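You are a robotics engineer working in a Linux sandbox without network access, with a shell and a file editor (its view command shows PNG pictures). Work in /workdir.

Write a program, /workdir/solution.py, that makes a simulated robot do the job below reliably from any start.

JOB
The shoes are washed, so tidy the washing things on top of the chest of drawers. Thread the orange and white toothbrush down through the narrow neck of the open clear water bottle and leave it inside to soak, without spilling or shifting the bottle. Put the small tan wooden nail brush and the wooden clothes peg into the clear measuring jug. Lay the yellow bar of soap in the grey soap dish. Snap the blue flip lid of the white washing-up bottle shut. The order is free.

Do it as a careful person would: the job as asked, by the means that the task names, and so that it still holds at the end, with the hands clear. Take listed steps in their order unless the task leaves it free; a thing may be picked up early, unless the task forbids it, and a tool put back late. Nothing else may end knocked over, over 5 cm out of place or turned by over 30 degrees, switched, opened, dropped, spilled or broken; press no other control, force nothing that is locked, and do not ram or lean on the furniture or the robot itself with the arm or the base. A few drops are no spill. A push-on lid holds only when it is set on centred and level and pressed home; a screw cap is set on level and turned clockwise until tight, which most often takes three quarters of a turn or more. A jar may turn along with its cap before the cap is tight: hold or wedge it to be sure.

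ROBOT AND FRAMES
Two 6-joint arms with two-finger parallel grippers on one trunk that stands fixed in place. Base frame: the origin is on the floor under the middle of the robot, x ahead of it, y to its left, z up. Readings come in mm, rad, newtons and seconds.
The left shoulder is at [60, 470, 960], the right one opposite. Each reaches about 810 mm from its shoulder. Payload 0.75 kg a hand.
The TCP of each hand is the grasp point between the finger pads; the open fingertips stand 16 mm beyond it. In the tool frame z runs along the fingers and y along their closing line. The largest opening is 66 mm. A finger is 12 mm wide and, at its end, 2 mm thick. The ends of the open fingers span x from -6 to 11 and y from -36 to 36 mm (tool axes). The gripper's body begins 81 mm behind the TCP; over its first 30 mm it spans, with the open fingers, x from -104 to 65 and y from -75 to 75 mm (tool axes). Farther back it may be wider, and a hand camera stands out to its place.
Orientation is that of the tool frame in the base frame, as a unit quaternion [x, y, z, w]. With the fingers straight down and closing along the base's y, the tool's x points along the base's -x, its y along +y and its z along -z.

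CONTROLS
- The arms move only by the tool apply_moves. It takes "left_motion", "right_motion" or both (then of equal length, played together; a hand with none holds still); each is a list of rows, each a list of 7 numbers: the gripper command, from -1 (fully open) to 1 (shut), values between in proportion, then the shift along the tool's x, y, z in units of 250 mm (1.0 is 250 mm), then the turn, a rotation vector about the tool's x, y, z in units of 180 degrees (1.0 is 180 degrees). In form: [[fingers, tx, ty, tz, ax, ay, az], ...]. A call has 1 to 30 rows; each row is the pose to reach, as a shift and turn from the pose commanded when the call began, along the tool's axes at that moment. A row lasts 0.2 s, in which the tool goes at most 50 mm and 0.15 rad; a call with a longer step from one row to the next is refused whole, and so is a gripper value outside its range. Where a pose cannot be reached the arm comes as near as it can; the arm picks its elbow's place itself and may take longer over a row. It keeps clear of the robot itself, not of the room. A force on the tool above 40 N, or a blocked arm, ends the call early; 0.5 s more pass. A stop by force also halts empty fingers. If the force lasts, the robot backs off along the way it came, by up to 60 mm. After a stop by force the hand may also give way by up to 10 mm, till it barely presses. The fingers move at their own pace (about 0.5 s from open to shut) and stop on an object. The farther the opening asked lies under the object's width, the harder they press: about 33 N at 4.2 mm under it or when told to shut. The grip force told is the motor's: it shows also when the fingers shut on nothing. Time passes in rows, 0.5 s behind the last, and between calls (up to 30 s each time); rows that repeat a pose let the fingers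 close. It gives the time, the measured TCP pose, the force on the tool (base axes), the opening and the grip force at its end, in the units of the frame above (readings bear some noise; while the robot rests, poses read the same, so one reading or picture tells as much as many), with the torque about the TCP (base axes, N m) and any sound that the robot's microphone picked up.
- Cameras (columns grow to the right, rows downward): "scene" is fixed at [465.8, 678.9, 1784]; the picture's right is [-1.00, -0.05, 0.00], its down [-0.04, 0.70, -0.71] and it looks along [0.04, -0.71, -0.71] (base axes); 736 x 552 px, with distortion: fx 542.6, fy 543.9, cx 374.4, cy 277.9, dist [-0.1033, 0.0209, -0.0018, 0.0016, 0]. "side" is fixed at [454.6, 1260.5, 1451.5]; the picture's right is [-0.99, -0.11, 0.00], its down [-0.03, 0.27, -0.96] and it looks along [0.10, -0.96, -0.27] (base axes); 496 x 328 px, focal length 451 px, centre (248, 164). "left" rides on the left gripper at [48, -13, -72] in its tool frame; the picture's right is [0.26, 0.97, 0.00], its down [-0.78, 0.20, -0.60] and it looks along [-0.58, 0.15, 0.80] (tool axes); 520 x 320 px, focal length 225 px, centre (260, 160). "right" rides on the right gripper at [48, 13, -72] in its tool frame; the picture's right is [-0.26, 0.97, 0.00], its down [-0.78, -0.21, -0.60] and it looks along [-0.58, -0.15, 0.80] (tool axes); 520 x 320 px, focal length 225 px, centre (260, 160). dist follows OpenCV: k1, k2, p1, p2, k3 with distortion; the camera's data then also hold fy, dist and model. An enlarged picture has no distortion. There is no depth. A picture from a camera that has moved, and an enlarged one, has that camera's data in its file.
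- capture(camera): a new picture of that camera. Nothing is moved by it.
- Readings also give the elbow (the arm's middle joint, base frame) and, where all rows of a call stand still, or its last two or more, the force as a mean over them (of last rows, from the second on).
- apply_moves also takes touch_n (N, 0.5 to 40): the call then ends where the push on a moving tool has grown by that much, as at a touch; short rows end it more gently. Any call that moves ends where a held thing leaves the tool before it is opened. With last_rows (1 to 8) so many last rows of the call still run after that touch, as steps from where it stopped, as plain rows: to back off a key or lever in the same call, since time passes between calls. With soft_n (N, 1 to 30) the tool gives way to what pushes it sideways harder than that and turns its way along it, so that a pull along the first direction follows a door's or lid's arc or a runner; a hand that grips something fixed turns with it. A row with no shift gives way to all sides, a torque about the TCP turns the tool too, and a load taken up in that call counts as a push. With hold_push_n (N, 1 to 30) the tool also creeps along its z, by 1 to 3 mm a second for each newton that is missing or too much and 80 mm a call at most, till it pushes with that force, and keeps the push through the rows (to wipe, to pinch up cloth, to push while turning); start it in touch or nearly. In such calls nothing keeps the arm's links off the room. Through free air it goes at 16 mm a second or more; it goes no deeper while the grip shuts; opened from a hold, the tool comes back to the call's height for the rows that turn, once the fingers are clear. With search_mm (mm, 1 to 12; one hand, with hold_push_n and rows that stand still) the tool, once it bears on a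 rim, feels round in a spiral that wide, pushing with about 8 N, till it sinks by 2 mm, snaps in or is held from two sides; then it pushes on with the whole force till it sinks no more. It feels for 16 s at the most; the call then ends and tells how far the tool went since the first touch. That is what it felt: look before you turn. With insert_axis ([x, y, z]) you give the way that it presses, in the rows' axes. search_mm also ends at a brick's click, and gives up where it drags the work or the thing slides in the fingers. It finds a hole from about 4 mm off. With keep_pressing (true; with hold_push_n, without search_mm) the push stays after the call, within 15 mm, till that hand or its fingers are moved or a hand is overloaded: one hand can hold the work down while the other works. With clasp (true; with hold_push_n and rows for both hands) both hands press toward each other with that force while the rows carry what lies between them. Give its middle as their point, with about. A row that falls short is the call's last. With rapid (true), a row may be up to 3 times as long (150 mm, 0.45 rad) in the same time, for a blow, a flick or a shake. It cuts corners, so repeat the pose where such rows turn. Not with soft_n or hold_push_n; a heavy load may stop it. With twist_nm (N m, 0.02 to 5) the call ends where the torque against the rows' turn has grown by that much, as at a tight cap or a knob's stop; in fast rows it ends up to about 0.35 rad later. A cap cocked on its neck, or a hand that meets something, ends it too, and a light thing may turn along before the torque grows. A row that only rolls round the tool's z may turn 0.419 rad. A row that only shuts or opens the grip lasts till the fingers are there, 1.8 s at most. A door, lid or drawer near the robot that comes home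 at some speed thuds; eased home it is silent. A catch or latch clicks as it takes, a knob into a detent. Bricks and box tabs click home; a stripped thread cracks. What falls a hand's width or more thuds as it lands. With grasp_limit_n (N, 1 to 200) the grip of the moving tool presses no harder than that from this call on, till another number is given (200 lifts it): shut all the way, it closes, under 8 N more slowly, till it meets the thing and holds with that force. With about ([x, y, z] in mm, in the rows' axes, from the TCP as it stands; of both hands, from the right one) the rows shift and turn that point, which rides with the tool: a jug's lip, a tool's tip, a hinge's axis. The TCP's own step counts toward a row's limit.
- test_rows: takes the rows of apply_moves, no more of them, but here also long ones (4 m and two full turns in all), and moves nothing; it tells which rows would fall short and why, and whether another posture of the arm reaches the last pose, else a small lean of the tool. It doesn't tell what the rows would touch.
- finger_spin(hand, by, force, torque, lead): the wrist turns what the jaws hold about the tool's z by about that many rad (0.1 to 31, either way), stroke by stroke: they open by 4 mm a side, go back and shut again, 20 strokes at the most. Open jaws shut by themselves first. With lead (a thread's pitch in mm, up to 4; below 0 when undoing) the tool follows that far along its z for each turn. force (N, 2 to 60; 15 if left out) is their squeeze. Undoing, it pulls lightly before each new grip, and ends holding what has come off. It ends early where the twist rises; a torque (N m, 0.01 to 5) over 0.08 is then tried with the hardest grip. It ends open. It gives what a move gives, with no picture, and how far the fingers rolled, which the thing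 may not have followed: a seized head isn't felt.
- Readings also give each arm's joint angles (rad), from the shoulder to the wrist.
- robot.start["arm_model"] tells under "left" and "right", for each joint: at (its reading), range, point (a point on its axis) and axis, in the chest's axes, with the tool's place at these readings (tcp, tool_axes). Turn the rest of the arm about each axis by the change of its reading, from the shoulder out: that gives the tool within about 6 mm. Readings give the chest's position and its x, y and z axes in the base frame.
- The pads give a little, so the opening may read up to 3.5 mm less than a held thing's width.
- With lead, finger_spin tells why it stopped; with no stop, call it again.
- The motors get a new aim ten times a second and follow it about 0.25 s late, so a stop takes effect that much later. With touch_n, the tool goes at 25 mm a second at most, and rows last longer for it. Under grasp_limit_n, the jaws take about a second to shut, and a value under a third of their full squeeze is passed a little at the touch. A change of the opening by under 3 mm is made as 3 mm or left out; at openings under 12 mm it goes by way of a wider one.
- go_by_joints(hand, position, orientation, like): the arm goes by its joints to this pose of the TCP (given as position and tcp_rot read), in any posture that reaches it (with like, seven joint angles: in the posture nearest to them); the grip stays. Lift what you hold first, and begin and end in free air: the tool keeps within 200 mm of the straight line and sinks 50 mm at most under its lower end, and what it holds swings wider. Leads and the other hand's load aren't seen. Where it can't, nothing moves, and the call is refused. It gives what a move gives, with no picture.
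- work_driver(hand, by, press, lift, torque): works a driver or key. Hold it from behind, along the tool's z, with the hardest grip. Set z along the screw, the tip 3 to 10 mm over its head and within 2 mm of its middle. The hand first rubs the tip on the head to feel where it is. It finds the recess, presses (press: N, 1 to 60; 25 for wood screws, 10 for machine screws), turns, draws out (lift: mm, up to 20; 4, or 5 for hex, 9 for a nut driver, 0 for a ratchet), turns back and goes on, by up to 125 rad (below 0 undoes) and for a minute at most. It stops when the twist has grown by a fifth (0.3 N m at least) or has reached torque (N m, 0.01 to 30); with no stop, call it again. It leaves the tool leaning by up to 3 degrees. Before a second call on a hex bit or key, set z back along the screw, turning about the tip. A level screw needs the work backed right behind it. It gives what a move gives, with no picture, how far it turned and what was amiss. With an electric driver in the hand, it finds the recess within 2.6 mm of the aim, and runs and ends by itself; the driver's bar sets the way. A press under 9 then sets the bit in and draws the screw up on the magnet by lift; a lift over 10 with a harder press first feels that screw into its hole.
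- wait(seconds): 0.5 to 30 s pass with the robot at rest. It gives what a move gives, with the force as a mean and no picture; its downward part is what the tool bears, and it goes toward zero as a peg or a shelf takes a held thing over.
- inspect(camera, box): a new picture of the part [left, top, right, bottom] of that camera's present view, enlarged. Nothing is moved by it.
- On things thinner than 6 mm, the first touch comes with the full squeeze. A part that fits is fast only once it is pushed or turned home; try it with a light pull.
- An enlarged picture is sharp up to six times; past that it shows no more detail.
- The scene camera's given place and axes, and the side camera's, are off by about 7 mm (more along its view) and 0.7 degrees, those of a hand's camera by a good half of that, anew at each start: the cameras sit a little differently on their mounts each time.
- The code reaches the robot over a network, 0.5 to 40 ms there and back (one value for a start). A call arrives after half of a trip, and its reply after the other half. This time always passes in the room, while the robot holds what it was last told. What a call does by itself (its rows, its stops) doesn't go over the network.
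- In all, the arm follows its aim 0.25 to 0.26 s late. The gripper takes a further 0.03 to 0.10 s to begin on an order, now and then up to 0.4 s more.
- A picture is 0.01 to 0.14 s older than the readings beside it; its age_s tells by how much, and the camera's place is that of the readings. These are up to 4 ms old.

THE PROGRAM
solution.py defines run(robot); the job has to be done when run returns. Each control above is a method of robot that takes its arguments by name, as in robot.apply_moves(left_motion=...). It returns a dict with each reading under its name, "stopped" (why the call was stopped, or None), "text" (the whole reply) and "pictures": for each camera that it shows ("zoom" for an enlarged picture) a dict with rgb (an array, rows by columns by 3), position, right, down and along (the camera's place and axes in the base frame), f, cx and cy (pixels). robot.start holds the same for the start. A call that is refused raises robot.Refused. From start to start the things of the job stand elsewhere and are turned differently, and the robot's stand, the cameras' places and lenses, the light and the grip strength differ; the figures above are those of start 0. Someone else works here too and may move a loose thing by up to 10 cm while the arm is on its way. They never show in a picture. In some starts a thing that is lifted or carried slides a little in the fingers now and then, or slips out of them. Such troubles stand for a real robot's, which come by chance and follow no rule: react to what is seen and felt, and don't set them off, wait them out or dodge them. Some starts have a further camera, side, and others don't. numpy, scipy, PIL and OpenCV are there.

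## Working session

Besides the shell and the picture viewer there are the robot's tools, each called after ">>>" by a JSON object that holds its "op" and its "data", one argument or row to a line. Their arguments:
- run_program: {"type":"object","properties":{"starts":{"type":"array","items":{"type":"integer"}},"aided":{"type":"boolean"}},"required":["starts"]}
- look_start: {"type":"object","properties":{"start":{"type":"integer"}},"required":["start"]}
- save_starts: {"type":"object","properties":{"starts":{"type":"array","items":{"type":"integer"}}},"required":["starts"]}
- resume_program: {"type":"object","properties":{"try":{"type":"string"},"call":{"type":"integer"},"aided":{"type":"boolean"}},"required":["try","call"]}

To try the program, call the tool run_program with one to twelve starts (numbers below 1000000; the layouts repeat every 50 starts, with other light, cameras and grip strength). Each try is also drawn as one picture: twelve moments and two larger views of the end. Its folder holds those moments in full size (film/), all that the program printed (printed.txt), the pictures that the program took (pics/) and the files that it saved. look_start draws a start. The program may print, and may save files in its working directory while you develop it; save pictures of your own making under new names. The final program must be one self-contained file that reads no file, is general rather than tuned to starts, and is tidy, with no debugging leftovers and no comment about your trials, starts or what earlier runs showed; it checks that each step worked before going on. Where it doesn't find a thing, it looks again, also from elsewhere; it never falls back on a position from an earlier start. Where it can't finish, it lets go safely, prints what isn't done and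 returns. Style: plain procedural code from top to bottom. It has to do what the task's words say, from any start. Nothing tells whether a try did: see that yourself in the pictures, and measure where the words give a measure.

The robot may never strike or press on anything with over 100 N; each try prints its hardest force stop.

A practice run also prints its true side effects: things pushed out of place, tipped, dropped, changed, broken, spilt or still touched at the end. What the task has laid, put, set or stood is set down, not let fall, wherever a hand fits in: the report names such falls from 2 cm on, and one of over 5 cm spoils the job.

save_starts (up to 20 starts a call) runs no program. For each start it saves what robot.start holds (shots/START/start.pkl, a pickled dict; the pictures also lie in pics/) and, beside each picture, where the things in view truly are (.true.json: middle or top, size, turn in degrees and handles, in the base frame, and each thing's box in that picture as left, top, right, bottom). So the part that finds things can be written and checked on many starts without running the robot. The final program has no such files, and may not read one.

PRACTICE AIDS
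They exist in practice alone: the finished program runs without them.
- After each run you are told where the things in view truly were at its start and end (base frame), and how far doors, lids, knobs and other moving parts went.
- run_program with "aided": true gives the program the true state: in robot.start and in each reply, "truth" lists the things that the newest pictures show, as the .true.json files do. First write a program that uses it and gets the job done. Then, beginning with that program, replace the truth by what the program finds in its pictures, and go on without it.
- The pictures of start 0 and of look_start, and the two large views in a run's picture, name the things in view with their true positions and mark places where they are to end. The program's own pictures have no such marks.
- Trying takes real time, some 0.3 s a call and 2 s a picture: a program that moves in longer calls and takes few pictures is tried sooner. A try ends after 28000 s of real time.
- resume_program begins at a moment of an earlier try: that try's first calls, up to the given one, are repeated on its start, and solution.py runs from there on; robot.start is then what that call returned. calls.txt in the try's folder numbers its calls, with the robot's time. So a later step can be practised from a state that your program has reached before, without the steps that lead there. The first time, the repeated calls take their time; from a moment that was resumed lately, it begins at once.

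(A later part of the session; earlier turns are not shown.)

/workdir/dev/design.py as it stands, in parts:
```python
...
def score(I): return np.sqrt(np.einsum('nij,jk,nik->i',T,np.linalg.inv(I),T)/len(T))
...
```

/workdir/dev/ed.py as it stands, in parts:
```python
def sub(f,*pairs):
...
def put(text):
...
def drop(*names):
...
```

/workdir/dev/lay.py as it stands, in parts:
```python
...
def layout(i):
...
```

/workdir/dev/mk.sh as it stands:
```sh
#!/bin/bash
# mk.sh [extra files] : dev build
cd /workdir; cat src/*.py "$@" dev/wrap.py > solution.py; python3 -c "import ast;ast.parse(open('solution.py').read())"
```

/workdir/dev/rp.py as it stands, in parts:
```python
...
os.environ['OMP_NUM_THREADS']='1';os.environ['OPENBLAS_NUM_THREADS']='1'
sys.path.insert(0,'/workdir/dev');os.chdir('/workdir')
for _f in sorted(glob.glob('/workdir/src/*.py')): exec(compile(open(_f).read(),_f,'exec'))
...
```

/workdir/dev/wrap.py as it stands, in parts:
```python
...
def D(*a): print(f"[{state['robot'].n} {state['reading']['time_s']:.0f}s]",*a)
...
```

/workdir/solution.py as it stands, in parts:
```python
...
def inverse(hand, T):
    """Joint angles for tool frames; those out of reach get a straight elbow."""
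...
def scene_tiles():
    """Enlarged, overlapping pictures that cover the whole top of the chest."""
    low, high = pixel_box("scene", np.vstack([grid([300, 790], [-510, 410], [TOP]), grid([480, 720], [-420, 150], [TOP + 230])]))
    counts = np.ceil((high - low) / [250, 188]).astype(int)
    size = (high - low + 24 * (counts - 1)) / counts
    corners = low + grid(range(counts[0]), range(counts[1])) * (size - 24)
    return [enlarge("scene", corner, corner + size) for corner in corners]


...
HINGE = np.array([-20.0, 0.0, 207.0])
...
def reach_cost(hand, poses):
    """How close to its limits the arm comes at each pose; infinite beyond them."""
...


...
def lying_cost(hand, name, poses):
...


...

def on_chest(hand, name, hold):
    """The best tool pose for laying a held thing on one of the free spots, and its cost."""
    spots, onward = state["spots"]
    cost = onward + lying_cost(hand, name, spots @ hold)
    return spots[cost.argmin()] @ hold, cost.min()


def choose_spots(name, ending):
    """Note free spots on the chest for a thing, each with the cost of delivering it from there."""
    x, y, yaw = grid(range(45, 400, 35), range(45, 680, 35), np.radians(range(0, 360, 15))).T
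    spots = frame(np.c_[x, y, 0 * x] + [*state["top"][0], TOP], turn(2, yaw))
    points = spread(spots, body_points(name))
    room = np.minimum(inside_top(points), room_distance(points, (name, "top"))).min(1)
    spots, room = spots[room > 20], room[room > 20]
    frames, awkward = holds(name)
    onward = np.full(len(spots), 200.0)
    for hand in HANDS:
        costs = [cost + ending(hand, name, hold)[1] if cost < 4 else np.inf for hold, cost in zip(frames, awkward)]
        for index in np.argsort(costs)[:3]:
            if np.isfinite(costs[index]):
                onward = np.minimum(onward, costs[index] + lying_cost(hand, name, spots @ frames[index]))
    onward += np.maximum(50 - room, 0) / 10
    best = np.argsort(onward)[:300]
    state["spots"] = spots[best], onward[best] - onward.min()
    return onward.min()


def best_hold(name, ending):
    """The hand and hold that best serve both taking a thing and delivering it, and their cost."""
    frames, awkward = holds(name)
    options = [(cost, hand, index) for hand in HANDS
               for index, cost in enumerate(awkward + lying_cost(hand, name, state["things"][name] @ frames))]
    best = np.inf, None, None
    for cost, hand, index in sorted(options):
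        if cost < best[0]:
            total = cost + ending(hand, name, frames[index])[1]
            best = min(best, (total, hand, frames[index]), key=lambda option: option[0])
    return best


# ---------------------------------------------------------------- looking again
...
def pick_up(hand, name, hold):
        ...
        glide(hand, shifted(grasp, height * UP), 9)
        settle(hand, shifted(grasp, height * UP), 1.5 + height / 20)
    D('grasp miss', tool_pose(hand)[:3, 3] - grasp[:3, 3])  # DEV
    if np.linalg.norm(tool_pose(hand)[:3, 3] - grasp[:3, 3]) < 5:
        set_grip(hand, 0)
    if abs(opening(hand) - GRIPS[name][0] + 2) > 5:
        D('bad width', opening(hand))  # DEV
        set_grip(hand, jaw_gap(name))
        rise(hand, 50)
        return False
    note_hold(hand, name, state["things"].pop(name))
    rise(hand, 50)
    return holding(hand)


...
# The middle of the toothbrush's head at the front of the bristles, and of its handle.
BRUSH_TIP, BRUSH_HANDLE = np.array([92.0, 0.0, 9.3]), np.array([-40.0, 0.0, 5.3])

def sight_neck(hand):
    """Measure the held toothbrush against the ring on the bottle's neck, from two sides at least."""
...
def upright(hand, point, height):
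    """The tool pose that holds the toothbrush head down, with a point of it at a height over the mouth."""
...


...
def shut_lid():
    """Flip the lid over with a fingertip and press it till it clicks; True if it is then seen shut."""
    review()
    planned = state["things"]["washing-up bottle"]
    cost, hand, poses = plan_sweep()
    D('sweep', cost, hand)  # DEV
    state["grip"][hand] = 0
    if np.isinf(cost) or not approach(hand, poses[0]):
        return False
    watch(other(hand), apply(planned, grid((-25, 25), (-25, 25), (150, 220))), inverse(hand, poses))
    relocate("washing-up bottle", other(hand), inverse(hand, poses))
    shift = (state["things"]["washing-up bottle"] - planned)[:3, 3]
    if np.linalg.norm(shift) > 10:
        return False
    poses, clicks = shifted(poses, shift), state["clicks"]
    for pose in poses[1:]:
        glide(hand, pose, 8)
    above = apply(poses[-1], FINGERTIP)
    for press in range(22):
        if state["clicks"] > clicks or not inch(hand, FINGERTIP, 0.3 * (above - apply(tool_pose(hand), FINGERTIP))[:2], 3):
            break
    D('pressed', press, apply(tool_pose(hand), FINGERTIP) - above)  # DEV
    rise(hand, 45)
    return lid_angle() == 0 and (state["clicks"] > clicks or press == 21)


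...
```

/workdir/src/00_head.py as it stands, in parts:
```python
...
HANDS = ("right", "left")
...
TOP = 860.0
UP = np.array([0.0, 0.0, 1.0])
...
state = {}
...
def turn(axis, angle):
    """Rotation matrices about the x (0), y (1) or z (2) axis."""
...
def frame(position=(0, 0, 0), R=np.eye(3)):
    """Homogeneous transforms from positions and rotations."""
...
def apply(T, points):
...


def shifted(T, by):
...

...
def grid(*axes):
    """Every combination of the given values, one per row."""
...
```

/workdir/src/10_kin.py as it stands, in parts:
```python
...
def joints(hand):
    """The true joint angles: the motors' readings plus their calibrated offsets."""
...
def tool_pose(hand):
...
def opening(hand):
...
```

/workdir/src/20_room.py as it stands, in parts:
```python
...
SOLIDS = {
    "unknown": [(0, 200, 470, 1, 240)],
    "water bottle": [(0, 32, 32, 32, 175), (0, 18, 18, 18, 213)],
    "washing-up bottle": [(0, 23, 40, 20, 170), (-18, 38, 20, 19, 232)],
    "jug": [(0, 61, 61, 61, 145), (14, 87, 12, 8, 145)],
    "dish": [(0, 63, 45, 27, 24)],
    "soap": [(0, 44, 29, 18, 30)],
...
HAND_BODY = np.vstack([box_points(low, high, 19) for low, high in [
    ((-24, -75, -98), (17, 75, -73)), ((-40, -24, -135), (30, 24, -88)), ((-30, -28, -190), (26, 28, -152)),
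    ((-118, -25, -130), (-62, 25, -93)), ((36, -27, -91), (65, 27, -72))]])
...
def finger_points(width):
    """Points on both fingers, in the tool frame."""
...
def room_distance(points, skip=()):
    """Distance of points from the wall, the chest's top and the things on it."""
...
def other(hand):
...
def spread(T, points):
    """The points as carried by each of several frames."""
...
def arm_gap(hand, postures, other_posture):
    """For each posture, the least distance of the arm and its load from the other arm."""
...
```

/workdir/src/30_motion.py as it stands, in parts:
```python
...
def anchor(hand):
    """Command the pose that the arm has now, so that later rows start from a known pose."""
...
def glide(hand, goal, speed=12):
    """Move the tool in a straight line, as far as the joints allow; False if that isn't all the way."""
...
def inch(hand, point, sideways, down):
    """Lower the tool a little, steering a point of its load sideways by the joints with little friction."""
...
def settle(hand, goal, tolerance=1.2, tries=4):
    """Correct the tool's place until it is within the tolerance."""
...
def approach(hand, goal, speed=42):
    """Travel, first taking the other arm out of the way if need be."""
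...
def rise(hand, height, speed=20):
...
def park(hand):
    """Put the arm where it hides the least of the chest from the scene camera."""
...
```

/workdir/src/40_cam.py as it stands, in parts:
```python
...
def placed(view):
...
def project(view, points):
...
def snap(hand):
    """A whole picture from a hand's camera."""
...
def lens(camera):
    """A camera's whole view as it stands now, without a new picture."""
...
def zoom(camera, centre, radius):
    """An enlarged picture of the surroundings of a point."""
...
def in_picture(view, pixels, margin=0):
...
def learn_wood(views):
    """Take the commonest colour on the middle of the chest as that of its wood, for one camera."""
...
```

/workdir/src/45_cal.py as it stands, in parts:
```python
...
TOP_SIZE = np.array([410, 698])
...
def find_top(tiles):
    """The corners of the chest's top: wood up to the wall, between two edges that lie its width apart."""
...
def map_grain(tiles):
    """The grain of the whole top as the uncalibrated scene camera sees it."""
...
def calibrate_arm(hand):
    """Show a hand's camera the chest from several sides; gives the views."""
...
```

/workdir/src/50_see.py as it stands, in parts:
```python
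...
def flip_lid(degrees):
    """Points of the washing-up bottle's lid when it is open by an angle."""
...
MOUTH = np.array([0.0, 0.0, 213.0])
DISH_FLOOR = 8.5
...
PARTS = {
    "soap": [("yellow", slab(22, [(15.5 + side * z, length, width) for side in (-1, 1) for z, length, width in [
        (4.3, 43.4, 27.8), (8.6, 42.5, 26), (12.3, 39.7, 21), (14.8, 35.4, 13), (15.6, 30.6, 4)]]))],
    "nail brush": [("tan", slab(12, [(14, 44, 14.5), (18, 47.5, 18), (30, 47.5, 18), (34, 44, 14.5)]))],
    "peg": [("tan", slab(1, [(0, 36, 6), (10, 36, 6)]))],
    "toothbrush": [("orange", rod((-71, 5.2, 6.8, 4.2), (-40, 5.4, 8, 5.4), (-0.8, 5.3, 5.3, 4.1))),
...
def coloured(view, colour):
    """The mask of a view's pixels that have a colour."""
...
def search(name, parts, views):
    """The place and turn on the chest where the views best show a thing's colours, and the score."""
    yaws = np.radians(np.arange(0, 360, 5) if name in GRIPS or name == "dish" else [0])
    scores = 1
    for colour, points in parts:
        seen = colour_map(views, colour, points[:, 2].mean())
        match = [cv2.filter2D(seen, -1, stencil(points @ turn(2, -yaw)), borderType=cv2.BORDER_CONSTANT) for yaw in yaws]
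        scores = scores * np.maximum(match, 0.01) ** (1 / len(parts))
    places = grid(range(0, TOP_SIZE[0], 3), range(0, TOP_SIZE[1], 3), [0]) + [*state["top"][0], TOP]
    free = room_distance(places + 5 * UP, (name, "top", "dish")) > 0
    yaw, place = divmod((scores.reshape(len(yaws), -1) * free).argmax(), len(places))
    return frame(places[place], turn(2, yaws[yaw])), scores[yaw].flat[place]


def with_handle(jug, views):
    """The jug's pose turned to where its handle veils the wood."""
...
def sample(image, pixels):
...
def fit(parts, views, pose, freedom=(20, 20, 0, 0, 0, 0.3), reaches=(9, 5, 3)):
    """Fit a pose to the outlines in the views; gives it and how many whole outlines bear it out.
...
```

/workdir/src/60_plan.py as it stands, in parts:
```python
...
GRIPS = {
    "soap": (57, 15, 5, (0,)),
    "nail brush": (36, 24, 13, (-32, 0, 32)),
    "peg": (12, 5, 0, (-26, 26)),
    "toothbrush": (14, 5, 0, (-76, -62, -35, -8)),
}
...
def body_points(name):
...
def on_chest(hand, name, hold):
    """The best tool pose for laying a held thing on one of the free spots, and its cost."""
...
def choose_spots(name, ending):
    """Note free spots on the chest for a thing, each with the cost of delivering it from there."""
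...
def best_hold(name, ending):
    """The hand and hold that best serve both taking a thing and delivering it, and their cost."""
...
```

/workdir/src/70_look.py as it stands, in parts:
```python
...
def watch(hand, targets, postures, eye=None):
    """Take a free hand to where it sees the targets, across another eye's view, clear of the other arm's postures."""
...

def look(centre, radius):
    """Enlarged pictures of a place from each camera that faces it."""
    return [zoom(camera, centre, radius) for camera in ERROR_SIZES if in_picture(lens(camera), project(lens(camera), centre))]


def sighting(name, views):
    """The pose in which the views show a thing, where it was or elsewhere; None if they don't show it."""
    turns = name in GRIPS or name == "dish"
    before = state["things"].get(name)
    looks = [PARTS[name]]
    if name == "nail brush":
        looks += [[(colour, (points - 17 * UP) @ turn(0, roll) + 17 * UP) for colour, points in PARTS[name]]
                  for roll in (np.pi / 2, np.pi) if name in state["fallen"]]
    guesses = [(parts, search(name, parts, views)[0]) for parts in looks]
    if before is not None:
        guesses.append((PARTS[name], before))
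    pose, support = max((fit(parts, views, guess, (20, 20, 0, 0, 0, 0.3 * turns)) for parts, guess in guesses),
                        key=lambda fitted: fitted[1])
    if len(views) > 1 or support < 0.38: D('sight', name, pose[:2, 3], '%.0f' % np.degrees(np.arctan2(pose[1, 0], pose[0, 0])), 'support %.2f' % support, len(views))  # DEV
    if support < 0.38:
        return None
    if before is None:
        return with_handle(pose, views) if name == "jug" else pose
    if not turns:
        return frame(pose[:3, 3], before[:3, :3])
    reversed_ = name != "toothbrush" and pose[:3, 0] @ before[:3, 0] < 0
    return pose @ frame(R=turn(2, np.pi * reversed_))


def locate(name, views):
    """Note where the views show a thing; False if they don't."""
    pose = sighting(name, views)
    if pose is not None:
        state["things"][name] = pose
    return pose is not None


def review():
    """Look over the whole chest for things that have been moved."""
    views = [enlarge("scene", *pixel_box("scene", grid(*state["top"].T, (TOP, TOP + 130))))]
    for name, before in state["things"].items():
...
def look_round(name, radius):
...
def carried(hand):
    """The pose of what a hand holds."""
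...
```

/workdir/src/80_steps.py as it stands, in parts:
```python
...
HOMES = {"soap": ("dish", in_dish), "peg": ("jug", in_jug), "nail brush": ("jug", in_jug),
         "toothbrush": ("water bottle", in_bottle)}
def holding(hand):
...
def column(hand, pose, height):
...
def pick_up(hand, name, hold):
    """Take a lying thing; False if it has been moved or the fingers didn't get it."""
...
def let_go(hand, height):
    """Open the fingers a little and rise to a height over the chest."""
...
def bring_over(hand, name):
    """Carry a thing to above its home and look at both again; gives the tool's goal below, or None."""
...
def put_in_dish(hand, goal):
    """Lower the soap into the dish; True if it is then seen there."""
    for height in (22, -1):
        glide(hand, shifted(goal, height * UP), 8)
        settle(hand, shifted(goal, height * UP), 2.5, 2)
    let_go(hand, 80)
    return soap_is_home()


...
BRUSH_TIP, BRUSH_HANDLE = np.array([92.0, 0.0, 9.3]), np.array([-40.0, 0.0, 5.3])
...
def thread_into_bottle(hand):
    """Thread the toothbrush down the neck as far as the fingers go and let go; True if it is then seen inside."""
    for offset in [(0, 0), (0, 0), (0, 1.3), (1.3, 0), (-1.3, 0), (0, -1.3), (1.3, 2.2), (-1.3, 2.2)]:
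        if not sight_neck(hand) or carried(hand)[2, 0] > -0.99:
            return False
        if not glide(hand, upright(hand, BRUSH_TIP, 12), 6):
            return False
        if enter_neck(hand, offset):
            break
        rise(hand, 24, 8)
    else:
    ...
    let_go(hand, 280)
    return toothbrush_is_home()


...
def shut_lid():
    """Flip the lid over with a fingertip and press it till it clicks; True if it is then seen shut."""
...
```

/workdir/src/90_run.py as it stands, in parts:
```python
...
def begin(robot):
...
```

```bash
cd /workdir; cat > /tmp/e.py <<'E'
import sys;sys.path.insert(0,'/workdir/dev')
from ed import *
sub('20',('"dish": [(0, 63, 45, 27, 24)],','"dish": [(0, 63, 45, 27, 24), (0, 44, 29, 18, 38)],'))
sub('50',('''    free = room_distance(places + 5 * UP, (name, "top", "dish")) > 0
''','''    free = room_distance(places + 5 * UP, (name, "top", "dish")) > 0
    if name in state["things"]:
        free &= np.linalg.norm(places - state["things"][name][:3, 3], axis=1) < 130
'''),('''    """The place and turn on the chest where the views best show a thing's colours, and the score."""''','''    """The free place and the turn in which the views best show a thing's colours."""'''),
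('''    return frame(places[place], turn(2, yaws[yaw])), scores[yaw].flat[place]''','''    return frame(places[place], turn(2, yaws[yaw]))'''))
put('''
def look(centre, radius):
    """Enlarged pictures of a place from each camera that faces it."""
    facing = [hand for hand in HANDS if in_picture(lens(hand), project(lens(hand), centre))]
    return [zoom(camera, centre, radius) for camera in ["scene"] + facing]


def guises(name):
    """The ways in which a thing may show its parts by now."""
    parts = PARTS[name]
    if name == "washing-up bottle":
        return [parts, [parts[0], ("blue", flip_lid(0)), parts[2]]]
    rolls = (0, np.pi / 2, np.pi) if name == "nail brush" and name in state["fallen"] else [0]
    return [[(colour, (points - 17 * UP) @ turn(0, roll) + 17 * UP) for colour, points in parts] for roll in rolls]


def sighting(name, views, least=0.38):
    """The pose in which the views show a thing, where it was or elsewhere; None if they don't show it."""
    turns = name in GRIPS or name == "dish"
    before = state["things"].get(name)
    fits = [fit(parts, views, guess, (20, 20, 0, 0, 0, 0.3 * turns))
            for parts in guises(name) for guess in (search(name, parts, views), before) if guess is not None]
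    pose, support = max(fits, key=lambda fitted: fitted[1])
    spine = apply(pose, np.outer((-0.8, 0, 0.8), (SOLIDS[name][0][1], 0, 0)) + 12 * UP)
    if support < least or any(view["camera"] in HANDS for view in views): D('sight', name, pose[:2, 3], '%.0f' % np.degrees(np.arctan2(pose[1, 0], pose[0, 0])), 'support %.2f' % support, len(views))  # DEV
    if support < least or name in GRIPS and room_distance(spine, (name, "top", "dish")).min() < -3:
        return None
    if before is None:
        return with_handle(pose, views) if name == "jug" else pose
    if not turns:
        return frame(pose[:3, 3], before[:3, :3])
    reversed_ = name != "toothbrush" and pose[:3, 0] @ before[:3, 0] < 0
    return pose @ frame(R=turn(2, np.pi * reversed_))


def locate(name, views, least=0.38):
    """Note where the views show a thing; False if they don't."""
    pose = sighting(name, views, least)
    if pose is not None:
        state["things"][name] = pose
    return pose is not None


def review():
    """Look over the whole chest for things that have been moved, and closely at tall ones in doubt."""
    views = overview()
    for name, before in state["things"].items():
        pose = sighting(name, views)
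        moved = pose is not None and np.linalg.norm((pose - before)[:2, 3]) > 15
        if moved:
            D('moved', name, before[:2, 3], pose[:2, 3])  # DEV
            state["things"][name] = pose
        if (moved or pose is None) and SOLIDS[name][0][4] > 100:
            hand = HANDS[int(before[1, 3] > 0)]
            watch(hand, outer_points(name), [joints(other(hand))])
            if not relocate(name, hand, [joints(other(hand))]):
                state["things"][name] = before


def find(name):
    """Look for a thing all over the chest: with the scene camera and with each hand's from several sides."""
    views = overview()
    for hand, share in (("right", 0.3), ("left", 0.7), ("right", 0.6), ("left", 0.4)):
        middle = np.r_[state["top"][0] + [0.5, share] * TOP_SIZE, TOP]
        watch(hand, middle + grid((-80, 80), (-120, 120), [100]), [joints(other(hand))], views[-1]["pose"][:3, 3])
        views.append(snap(hand))
        park(hand)
    return locate(name, views, 0.8)


def relocate(name, watcher, postures):
    """Look closely at a thing, if need be also from a second side; False if it isn't there."""
    views = look_round(name, 175)
    if locate(name, views):
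        return True
    watch(watcher, outer_points(name), postures, lens(watcher)["pose"][:3, 3])
    return locate(name, views + look_round(name, 175))


def outer_points(name):
    """A few points just outside a thing, which a camera has to see to see the thing."""
    return apply(state["things"][name], 1.1 * body_points(name)[::len(body_points(name)) // 12] + 3 * UP)


def filling(name, colour, radius, heights):
    """The volume, in ml, within a clear vessel at which two views, or the only unhindered one, show a colour."""
    points = grid(*[range(-radius, radius + 1, 3)] * 2, range(*heights, 3))
    points = apply(state["things"][name], points[np.hypot(points[:, 0], points[:, 1]) <= radius])[None]
    shown = clear = 0
    for view in look(points[0].mean(0), 90):
        shown += sample(coloured(view, colour), project(view, points))
        clear += sample(1 - coloured(view, "black"), project(view, points))
    D('filling', name, '%.1f' % (0.027 * (shown > np.clip(clear - 0.5, 0.8, 1.5)).sum()), '%.1f' % np.mean(clear))  # DEV
    return 0.027 * np.sum(shown > np.clip(clear - 0.5, 0.8, 1.5))


def lay_down(hand, name, hold):
    """Lay a held thing on a free spot of the chest or, if the arm gets to none, on whatever is below."""
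    choose_spots(name, HOMES[name][1])
    goal, cost = on_chest(hand, name, hold)
    D('lay down', name, goal[:3, 3], cost)  # DEV
    if arm_gap(hand, column(hand, goal, 45), joints(other(hand))).min() < 40:
        park(other(hand))
    if np.isinf(cost) or not any(approach(hand, shifted(goal, height * UP)) for height in (45, 100)):
        below = spread(shifted(tool_pose(hand), -np.arange(0, 500, 3)[:, None] * UP),
                       np.vstack([HAND_BODY, finger_points(opening(hand)), state["load"][hand]]))
        goal = shifted(tool_pose(hand), -3 * np.argmax(room_distance(below).min(1) < 2) * UP)
    if holding(hand):
        glide(hand, goal, 9)
        settle(hand, goal, 2, 2)
    if holding(hand):
        pose = goal @ np.linalg.inv(hold)
        state["things"][name] = frame((*pose[:2, 3], TOP), turn(2, np.arctan2(pose[1, 0], pose[0, 0])))
        let_go(hand, 70)


def put_in_dish(hand, goal):
    """Lower the soap into the dish and let go."""
    for height in (22, -1):
        glide(hand, shifted(goal, height * UP), 8)
        settle(hand, shifted(goal, height * UP), 2.5, 2)
    let_go(hand, 80)


def put_in_jug(hand, goal):
    """Lower a thing as far as it goes into the jug and let go; keep it if the hand strays on the way."""
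    height = tool_pose(hand)[2, 3] - goal[2, 3]
    for share in (0.75, 0.5, 0.25, 0):
        glide(hand, shifted(goal, share * height * UP), 16)
        if np.linalg.norm((tool_pose(hand) - goal)[:3, 3] - share * height * UP) > 12:
            D('strayed', share, (tool_pose(hand) - goal)[:3, 3] - share * height * UP)  # DEV
            rise(hand, (1 - share) * height)
            return
    D('jug miss', (tool_pose(hand) - goal)[:3, 3], 'low %.0f' % (apply(tool_pose(hand), state["load"][hand])[:, 2].min() - TOP))  # DEV
    let_go(hand, 195)


def seen_home(name):
    """Whether the cameras, as they stand, show a thing in its home."""
    if name == "toothbrush":
        return filling("water bottle", "veiled orange", 27, (100, 185)) > 0.6
    if name != "soap":
        return filling("jug", "veiled tan", 48, (3, 100)) > (1.5 if name == "peg" else 28)
    pose, support = fit(PARTS["soap"], look_round("dish", 90), shifted(state["things"]["dish"], DISH_FLOOR * UP),
                        (10, 10, 0.5, 0, 0, 0.2), (16, 9, 5, 3))
    offset = apply(np.linalg.inv(state["things"]["dish"]), pose[:3, 3])
    D('soap home', offset, support)  # DEV
    return support > 0.38 and (np.abs(offset) < [20, 16, 17]).all()


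def is_home(name):
    """Whether a thing is in its home, if need be after a second look with both hands."""
    home = HOMES[name][0]
    if name in state["things"] or home not in state["things"]:
        return False
    if seen_home(name):
        return True
    for hand, across in zip(HANDS, ("scene", HANDS[0])):
        watch(hand, outer_points(home), [joints(other(hand))], lens(across)["pose"][:3, 3])
    return locate(home, look_round(home, 175)) and seen_home(name)


def enter_neck(hand, offset):
    """Inch the toothbrush's head into the bottle's neck; False if it comes to rest on the rim."""
    mouth = apply(state["things"]["water bottle"], MOUTH)
    expected = np.inf
    log = []  # DEV
    for step in range(30):
        tip = apply(np.linalg.inv(state["hold"]), BRUSH_TIP + [0, *offset] + np.clip(expected, -0.7, 0.5) * UP)
        miss = apply(tool_pose(hand), tip) - mouth
        log.append('%.1f,%.1f,%.1f' % (*((apply(carried(hand), BRUSH_TIP) - mouth) @ carried(hand)[:3, 1:3]), miss[2]))  # DEV
        expected = miss[2] if miss[2] > 5 else min(expected, miss[2])
        if miss[2] < -8 or miss[2] - expected > 7 or np.linalg.norm(miss[:2]) > 8:
            break
        down = 0 if 1.5 < miss[2] < 6 and np.linalg.norm(miss[:2]) > 0.8 + 0.04 * step else 2
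        expected -= down
        if not inch(hand, tip, -np.clip(miss[:2], -3, 3) * (0.8 if miss[2] > 1.5 else 0.35), down) or not holding(hand):
            break
    D('enter', miss[2] < -8, ' '.join(log[2:]))  # DEV
    return miss[2] < -8


def survey():
    """Calibrate the arms and cameras, and find the chest and everything on it."""
    tiles = overview()
    learn_wood(tiles)
    map_grain(tiles)
    views = [placed(view) for view in tiles + calibrate_arm("right") + calibrate_arm("left")]
    state.update(top=find_top(tiles), things={})
    state["wall"] = state["top"][1, 0] + 5
    for name in [name for name in PARTS if not locate(name, views, 0.8)]:
        find(name)


def deliver(hand, name):
    """Take a held thing to its home and leave it there; it stays in the hand if something is amiss."""
    goal = bring_over(hand, name)
    if goal is None:
        return
    if name == "toothbrush":
        thread_into_bottle(hand)
    elif name == "soap":
        put_in_dish(hand, goal)
    else:
        put_in_jug(hand, goal)


def put_away(name):
    """Pick a thing up and take it home, or to a better place for that; True once it is seen at home."""
    home, planner = HOMES[name]
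    review()
    if not all(each in state["things"] or find(each) for each in (name, home)):
        return is_home(name)
    cost, hand, hold = best_hold(name, planner)
    D('---', name, 'direct %.0f' % cost, hand)  # DEV
    tries = 3
    if cost > 30:
        onward = choose_spots(name, planner) + 15
        moving = best_hold(name, on_chest)
        D(name, 'regrasp %.0f %.0f' % (onward, moving[0]), moving[1])  # DEV
        if moving[0] + onward < cost:
            (cost, hand, hold), tries = moving, 0
    if np.isinf(cost) or not pick_up(hand, name, hold):
        return False
    for _ in range(tries):
        if holding(hand):
            deliver(hand, name)
    if holding(hand):
        lay_down(hand, name, hold)
    if len(state["load"][hand]):
        print("The", name, "slipped out of the fingers.")
        state["fallen"].add(name)
        let_go(hand, 0)
        if home == "jug" and find(name):
            return False
    return is_home(name)


def attempt(job):
    """One try at a job; True if it is then seen to be done."""
    try:
        return shut_lid() if job == "flip lid" else put_away(job)
    except state["robot"].Refused as refusal:
        print("The robot refused a move:", refusal)
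        for hand in HANDS:
            anchor(hand)
            if holding(hand):
                set_down_below(hand)
            state["load"][hand] = np.zeros((0, 3))
        return False


def still_done(job):
    return lid_is_shut() if job == "flip lid" else is_home(job)


def run(robot):
    begin(robot)
    survey()
    jobs, done = ["flip lid", *HOMES], []
    for _ in range(3):
        done += [job for job in jobs if job not in done and any(attempt(job) for _ in range(4))]
        review()
        done = [job for job in done if still_done(job)]
        if len(done) == len(jobs):
            break
    for hand in HANDS:
        park(hand)
    undone = [job for job in jobs if job not in done]
    print("Not done: " + ", ".join(undone) if undone else "All done.")
''')
drop('soap_is_home','toothbrush_is_home')
E
python3 /tmp/e.py; grep -n "scene_tiles\|search(" src/*.py dev/see.py | cut -c1-150
```

```text
src/40_cam.py:83:def scene_tiles():
src/50_see.py:104:def search(name, parts, views):
src/70_look.py:46:            for parts in guises(name) for guess in (search(name, parts, views), before) if guess is not None]
dev/see.py:13:    V=load(run);T=first_things(V);V=[v for v in V if v['n']<42 and ('scene_tiles' in v['by'] or 'calibrate_arm' in v['by'])]
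dev/see.py:16:        P,sc=search(n,PARTS[n],W);P,su=fit(PARTS[n],W,P,(20,20,0,0,0,.3*(n in GRIPS or n=='dish')))
dev/see.py:24:    V=load(run);T=first_things(V);V=[v for v in V if v['n']<42 and ('scene_tiles' in v['by'] or 'calibrate_arm' in v['by'])]
```

```bash
cd /workdir; cat > /tmp/e.py <<'E'
import sys;sys.path.insert(0,'/workdir/dev')
from ed import *
sub('40',('''    """Enlarged, overlapping pictures that cover the whole top of the chest."""
''','''    """Enlarged, overlapping pictures that cover the whole top of the chest, with the arms out of the way."""
    for hand in HANDS:
        park(hand)
'''))
sub('70',('overview()','scene_tiles()'))
sub('90',('overview()','scene_tiles()'))
sub('60',('''    best = np.argsort(onward)[:300]
    state["spots"] = spots[best], onward[best] - onward.min()
''','''    state["spots"] = spots, onward - onward.min()
'''))
sub('80',('np.array([92.0, 0.0, 9.3])','np.array([92.0, 0.0, 11.0])'))
put('''
def on_chest(hand, name, hold):
    """The best tool pose for laying a held thing on one of the free spots, and its cost."""
    spots, onward = state["spots"]
    tried = np.argsort(onward + reach_cost(hand, spots @ hold))[:200]
    cost = onward[tried] + lying_cost(hand, name, spots[tried] @ hold)
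    return spots[tried[cost.argmin()]] @ hold, cost.min()


def holding(hand):
    return len(state["load"][hand]) > 0 and opening(hand) > 3


def lay_down(hand, name, hold):
    """Lay a held thing on a free spot of the chest."""
    choose_spots(name, HOMES[name][1])
    goal, cost = on_chest(hand, name, hold)
    D('lay down', name, goal[:3, 3], cost)  # DEV
    if arm_gap(hand, column(hand, goal, 45), joints(other(hand))).min() < 40:
        park(other(hand))
    if np.isinf(cost) or not any(approach(hand, shifted(goal, height * UP)) for height in (45, 100)):
        set_down_below(hand)
    if holding(hand):
        glide(hand, goal, 9)
        settle(hand, goal, 2, 2)
    if holding(hand):
        state["things"][name] = goal @ np.linalg.inv(hold)
        let_go(hand, 70)


def set_down_below(hand):
    """Lower what a hand holds straight down onto whatever is there, and let go."""
    poses = shifted(tool_pose(hand), -np.arange(0, 500, 3)[:, None] * UP)
    points = spread(poses, np.vstack([HAND_BODY, finger_points(opening(hand)), state["load"][hand]]))
    glide(hand, poses[np.argmax(room_distance(points).min(1) < 2)], 9)
    let_go(hand, poses[0, 2, 3] - TOP)


def thread_into_bottle(hand):
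    """Thread the toothbrush down the neck as far as the fingers go and let go; keep it if it won't go in."""
    for offset in [(0, 0), (0, 0), (0, 1), (0, -1), (1.2, 0), (-1.2, 0), (0, 2), (0, -2)]:
        if not (sight_neck(hand) and carried(hand)[2, 0] < -0.99 and glide(hand, upright(hand, BRUSH_TIP, 12), 6)):
            return
        if enter_neck(hand, offset):
            break
        rise(hand, 24, 8)
    else:
        return
    last = MOUTH[2] - 230 + BRUSH_TIP[0] - state["hold"][0, 3]
    start = upright(hand, BRUSH_TIP, 0)
    aside = carried(hand)[:3, 2] * (BRUSH_TIP - BRUSH_HANDLE)[2]
    log = []  # DEV
    for depth in np.linspace(18, last, 9):
        goal = shifted(start, aside * np.interp(depth, (45, 90), (0, 1)) - depth * UP)
        glide(hand, goal, 8)
        log.append('%.0f,%.0f,%.0f' % tuple((tool_pose(hand) - goal)[:3, 3]))  # DEV
        if tool_pose(hand)[2, 3] - goal[2, 3] > 9 and holding(hand):
            D('stalled', log)  # DEV
            glide(hand, shifted(start, 24 * UP), 8)
            return
    D('down', *log)  # DEV
    let_go(hand, 280)


def lid_angle():
    """By how many degrees the flip lid is seen to be open."""
    bottle = state["things"]["washing-up bottle"]
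    views = look(apply(bottle, HINGE), 65)
    angles = [150, 120, 90, 60, 40, 20, 0]
    supports = [fit([PARTS["washing-up bottle"][0], ("blue", flip_lid(angle))], views, bottle, (3, 3, 0.3, 0, 0, 0))[1]
                for angle in angles]
    D('lid', np.array(supports) * 10)  # DEV
    return angles[np.argmax(supports)]


def lid_is_shut():
    """Whether the flip lid lies on the cap, if need be after a second look with both hands."""
    return lid_angle() == 0 or watch_with_both("washing-up bottle") and lid_angle() == 0


def is_home(name):
    """Whether a thing is in its home, if need be after a second look with both hands."""
    home = HOMES[name][0]
    if name in state["things"] or home not in state["things"]:
        return False
    return seen_home(name) or watch_with_both(home) and seen_home(name)


def outer_points(name):
    """A few points just outside a thing, which a camera has to see to see the thing."""
    return apply(state["things"][name], 1.1 * body_points(name)[::len(body_points(name)) // 12] + 3 * UP)


def watch_with_both(name):
    """Turn both hands' cameras on a thing; False if it isn't there."""
    for hand, across in zip(HANDS, ("scene", HANDS[0])):
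        watch(hand, outer_points(name), [joints(other(hand))], lens(across)["pose"][:3, 3])
    return locate(name, look_round(name, 175))
''')
sub('80',('''    rise(hand, 50)
    return holding(hand)''','''    rise(hand, 50)
    return True'''),
('''    review()
    planned = state["things"]["washing-up bottle"]''','''    review()
    if "washing-up bottle" not in state["things"] and not find("washing-up bottle"):
        return False
    planned = state["things"]["washing-up bottle"]'''),
('''    relocate("washing-up bottle", other(hand), inverse(hand, poses))
    shift = (state["things"]["washing-up bottle"] - planned)[:3, 3]
    if np.linalg.norm(shift) > 10:''','''    seen = relocate("washing-up bottle", other(hand), inverse(hand, poses))
    shift = (state["things"]["washing-up bottle"] - planned)[:3, 3]
    if not seen or np.linalg.norm(shift) > 10:'''),
('return lid_angle() == 0 and (state','return lid_is_shut() and (state'))
E
python3 /tmp/e.py; cat > dev/names.py <<'E'
"undefined / unused top-level names"
import ast,sys,builtins
t=ast.parse(open(sys.argv[1]).read());defs=set(dir(builtins));top=set()
for n in ast.walk(t):
    if isinstance(n,(ast.FunctionDef,ast.ClassDef)): defs.add(n.name)
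    if isinstance(n,ast.Name) and isinstance(n.ctx,ast.Store): defs.add(n.id)
    if isinstance(n,ast.arg): defs.add(n.arg)
    if isinstance(n,ast.ExceptHandler): defs.add(n.name)
    if isinstance(n,ast.alias): defs.add(n.asname or n.name)
used={n.id for n in ast.walk(t) if isinstance(n,ast.Name) and isinstance(n.ctx,ast.Load)}
print('undefined',used-defs,'unused',defs-used-set(dir(builtins)))
E
dev/mk.sh; python3 dev/names.py solution.py; python3 - <<'E'
import sys;sys.path.insert(0,'/workdir/dev')
from lay import *
for i in (0,15,21,37,40,44):
    layout(i);s='%d '%i
    for n in ('peg','nail brush','toothbrush'):
        t=time.time();e=HOMES[n][1];c,h,G=best_hold(n,e);s+='| %s %.0f %s'%(n,c,h)
        if c>30: o=choose_spots(n,e);m=best_hold(n,on_chest);s+=' regrasp %.0f+%.0f %s'%(o,m[0],m[1])
        s+=' %.0fs'%(time.time()-t)
    print(s,flush=True)
E
```

```text
undefined set() unused {None, '__init__', 'note', 'TP', '_', 'at_height', '__getattr__', 'minimize', 'TR'}
0 | peg 73 left regrasp 48+4 left 3s| nail brush inf None regrasp 33+1 right 7s| toothbrush inf None regrasp 6+24 left 1s
15 | peg 61 left regrasp 60+0 left 8s| nail brush 48 left regrasp 48+0 left 13s| toothbrush inf None regrasp 8+6 left 9s
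21 | peg 70 left regrasp 70+0 left 7s| nail brush 50 left regrasp 49+1 left 11s| toothbrush inf None regrasp 6+212 left 1s
37 | peg 55 left regrasp 50+0 left 6s| nail brush 37 left regrasp 37+0 left 16s| toothbrush inf None regrasp 3+7 right 2s
40 | peg 63 left regrasp 61+0 left 8s| nail brush 47 left regrasp 47+0 left 15s| toothbrush inf None regrasp 9+4 left 2s
44 | peg 60 left regrasp 60+0 left 11s| nail brush 43 left regrasp 43+0 left 17s| toothbrush inf None regrasp 5+2 left 2s
```

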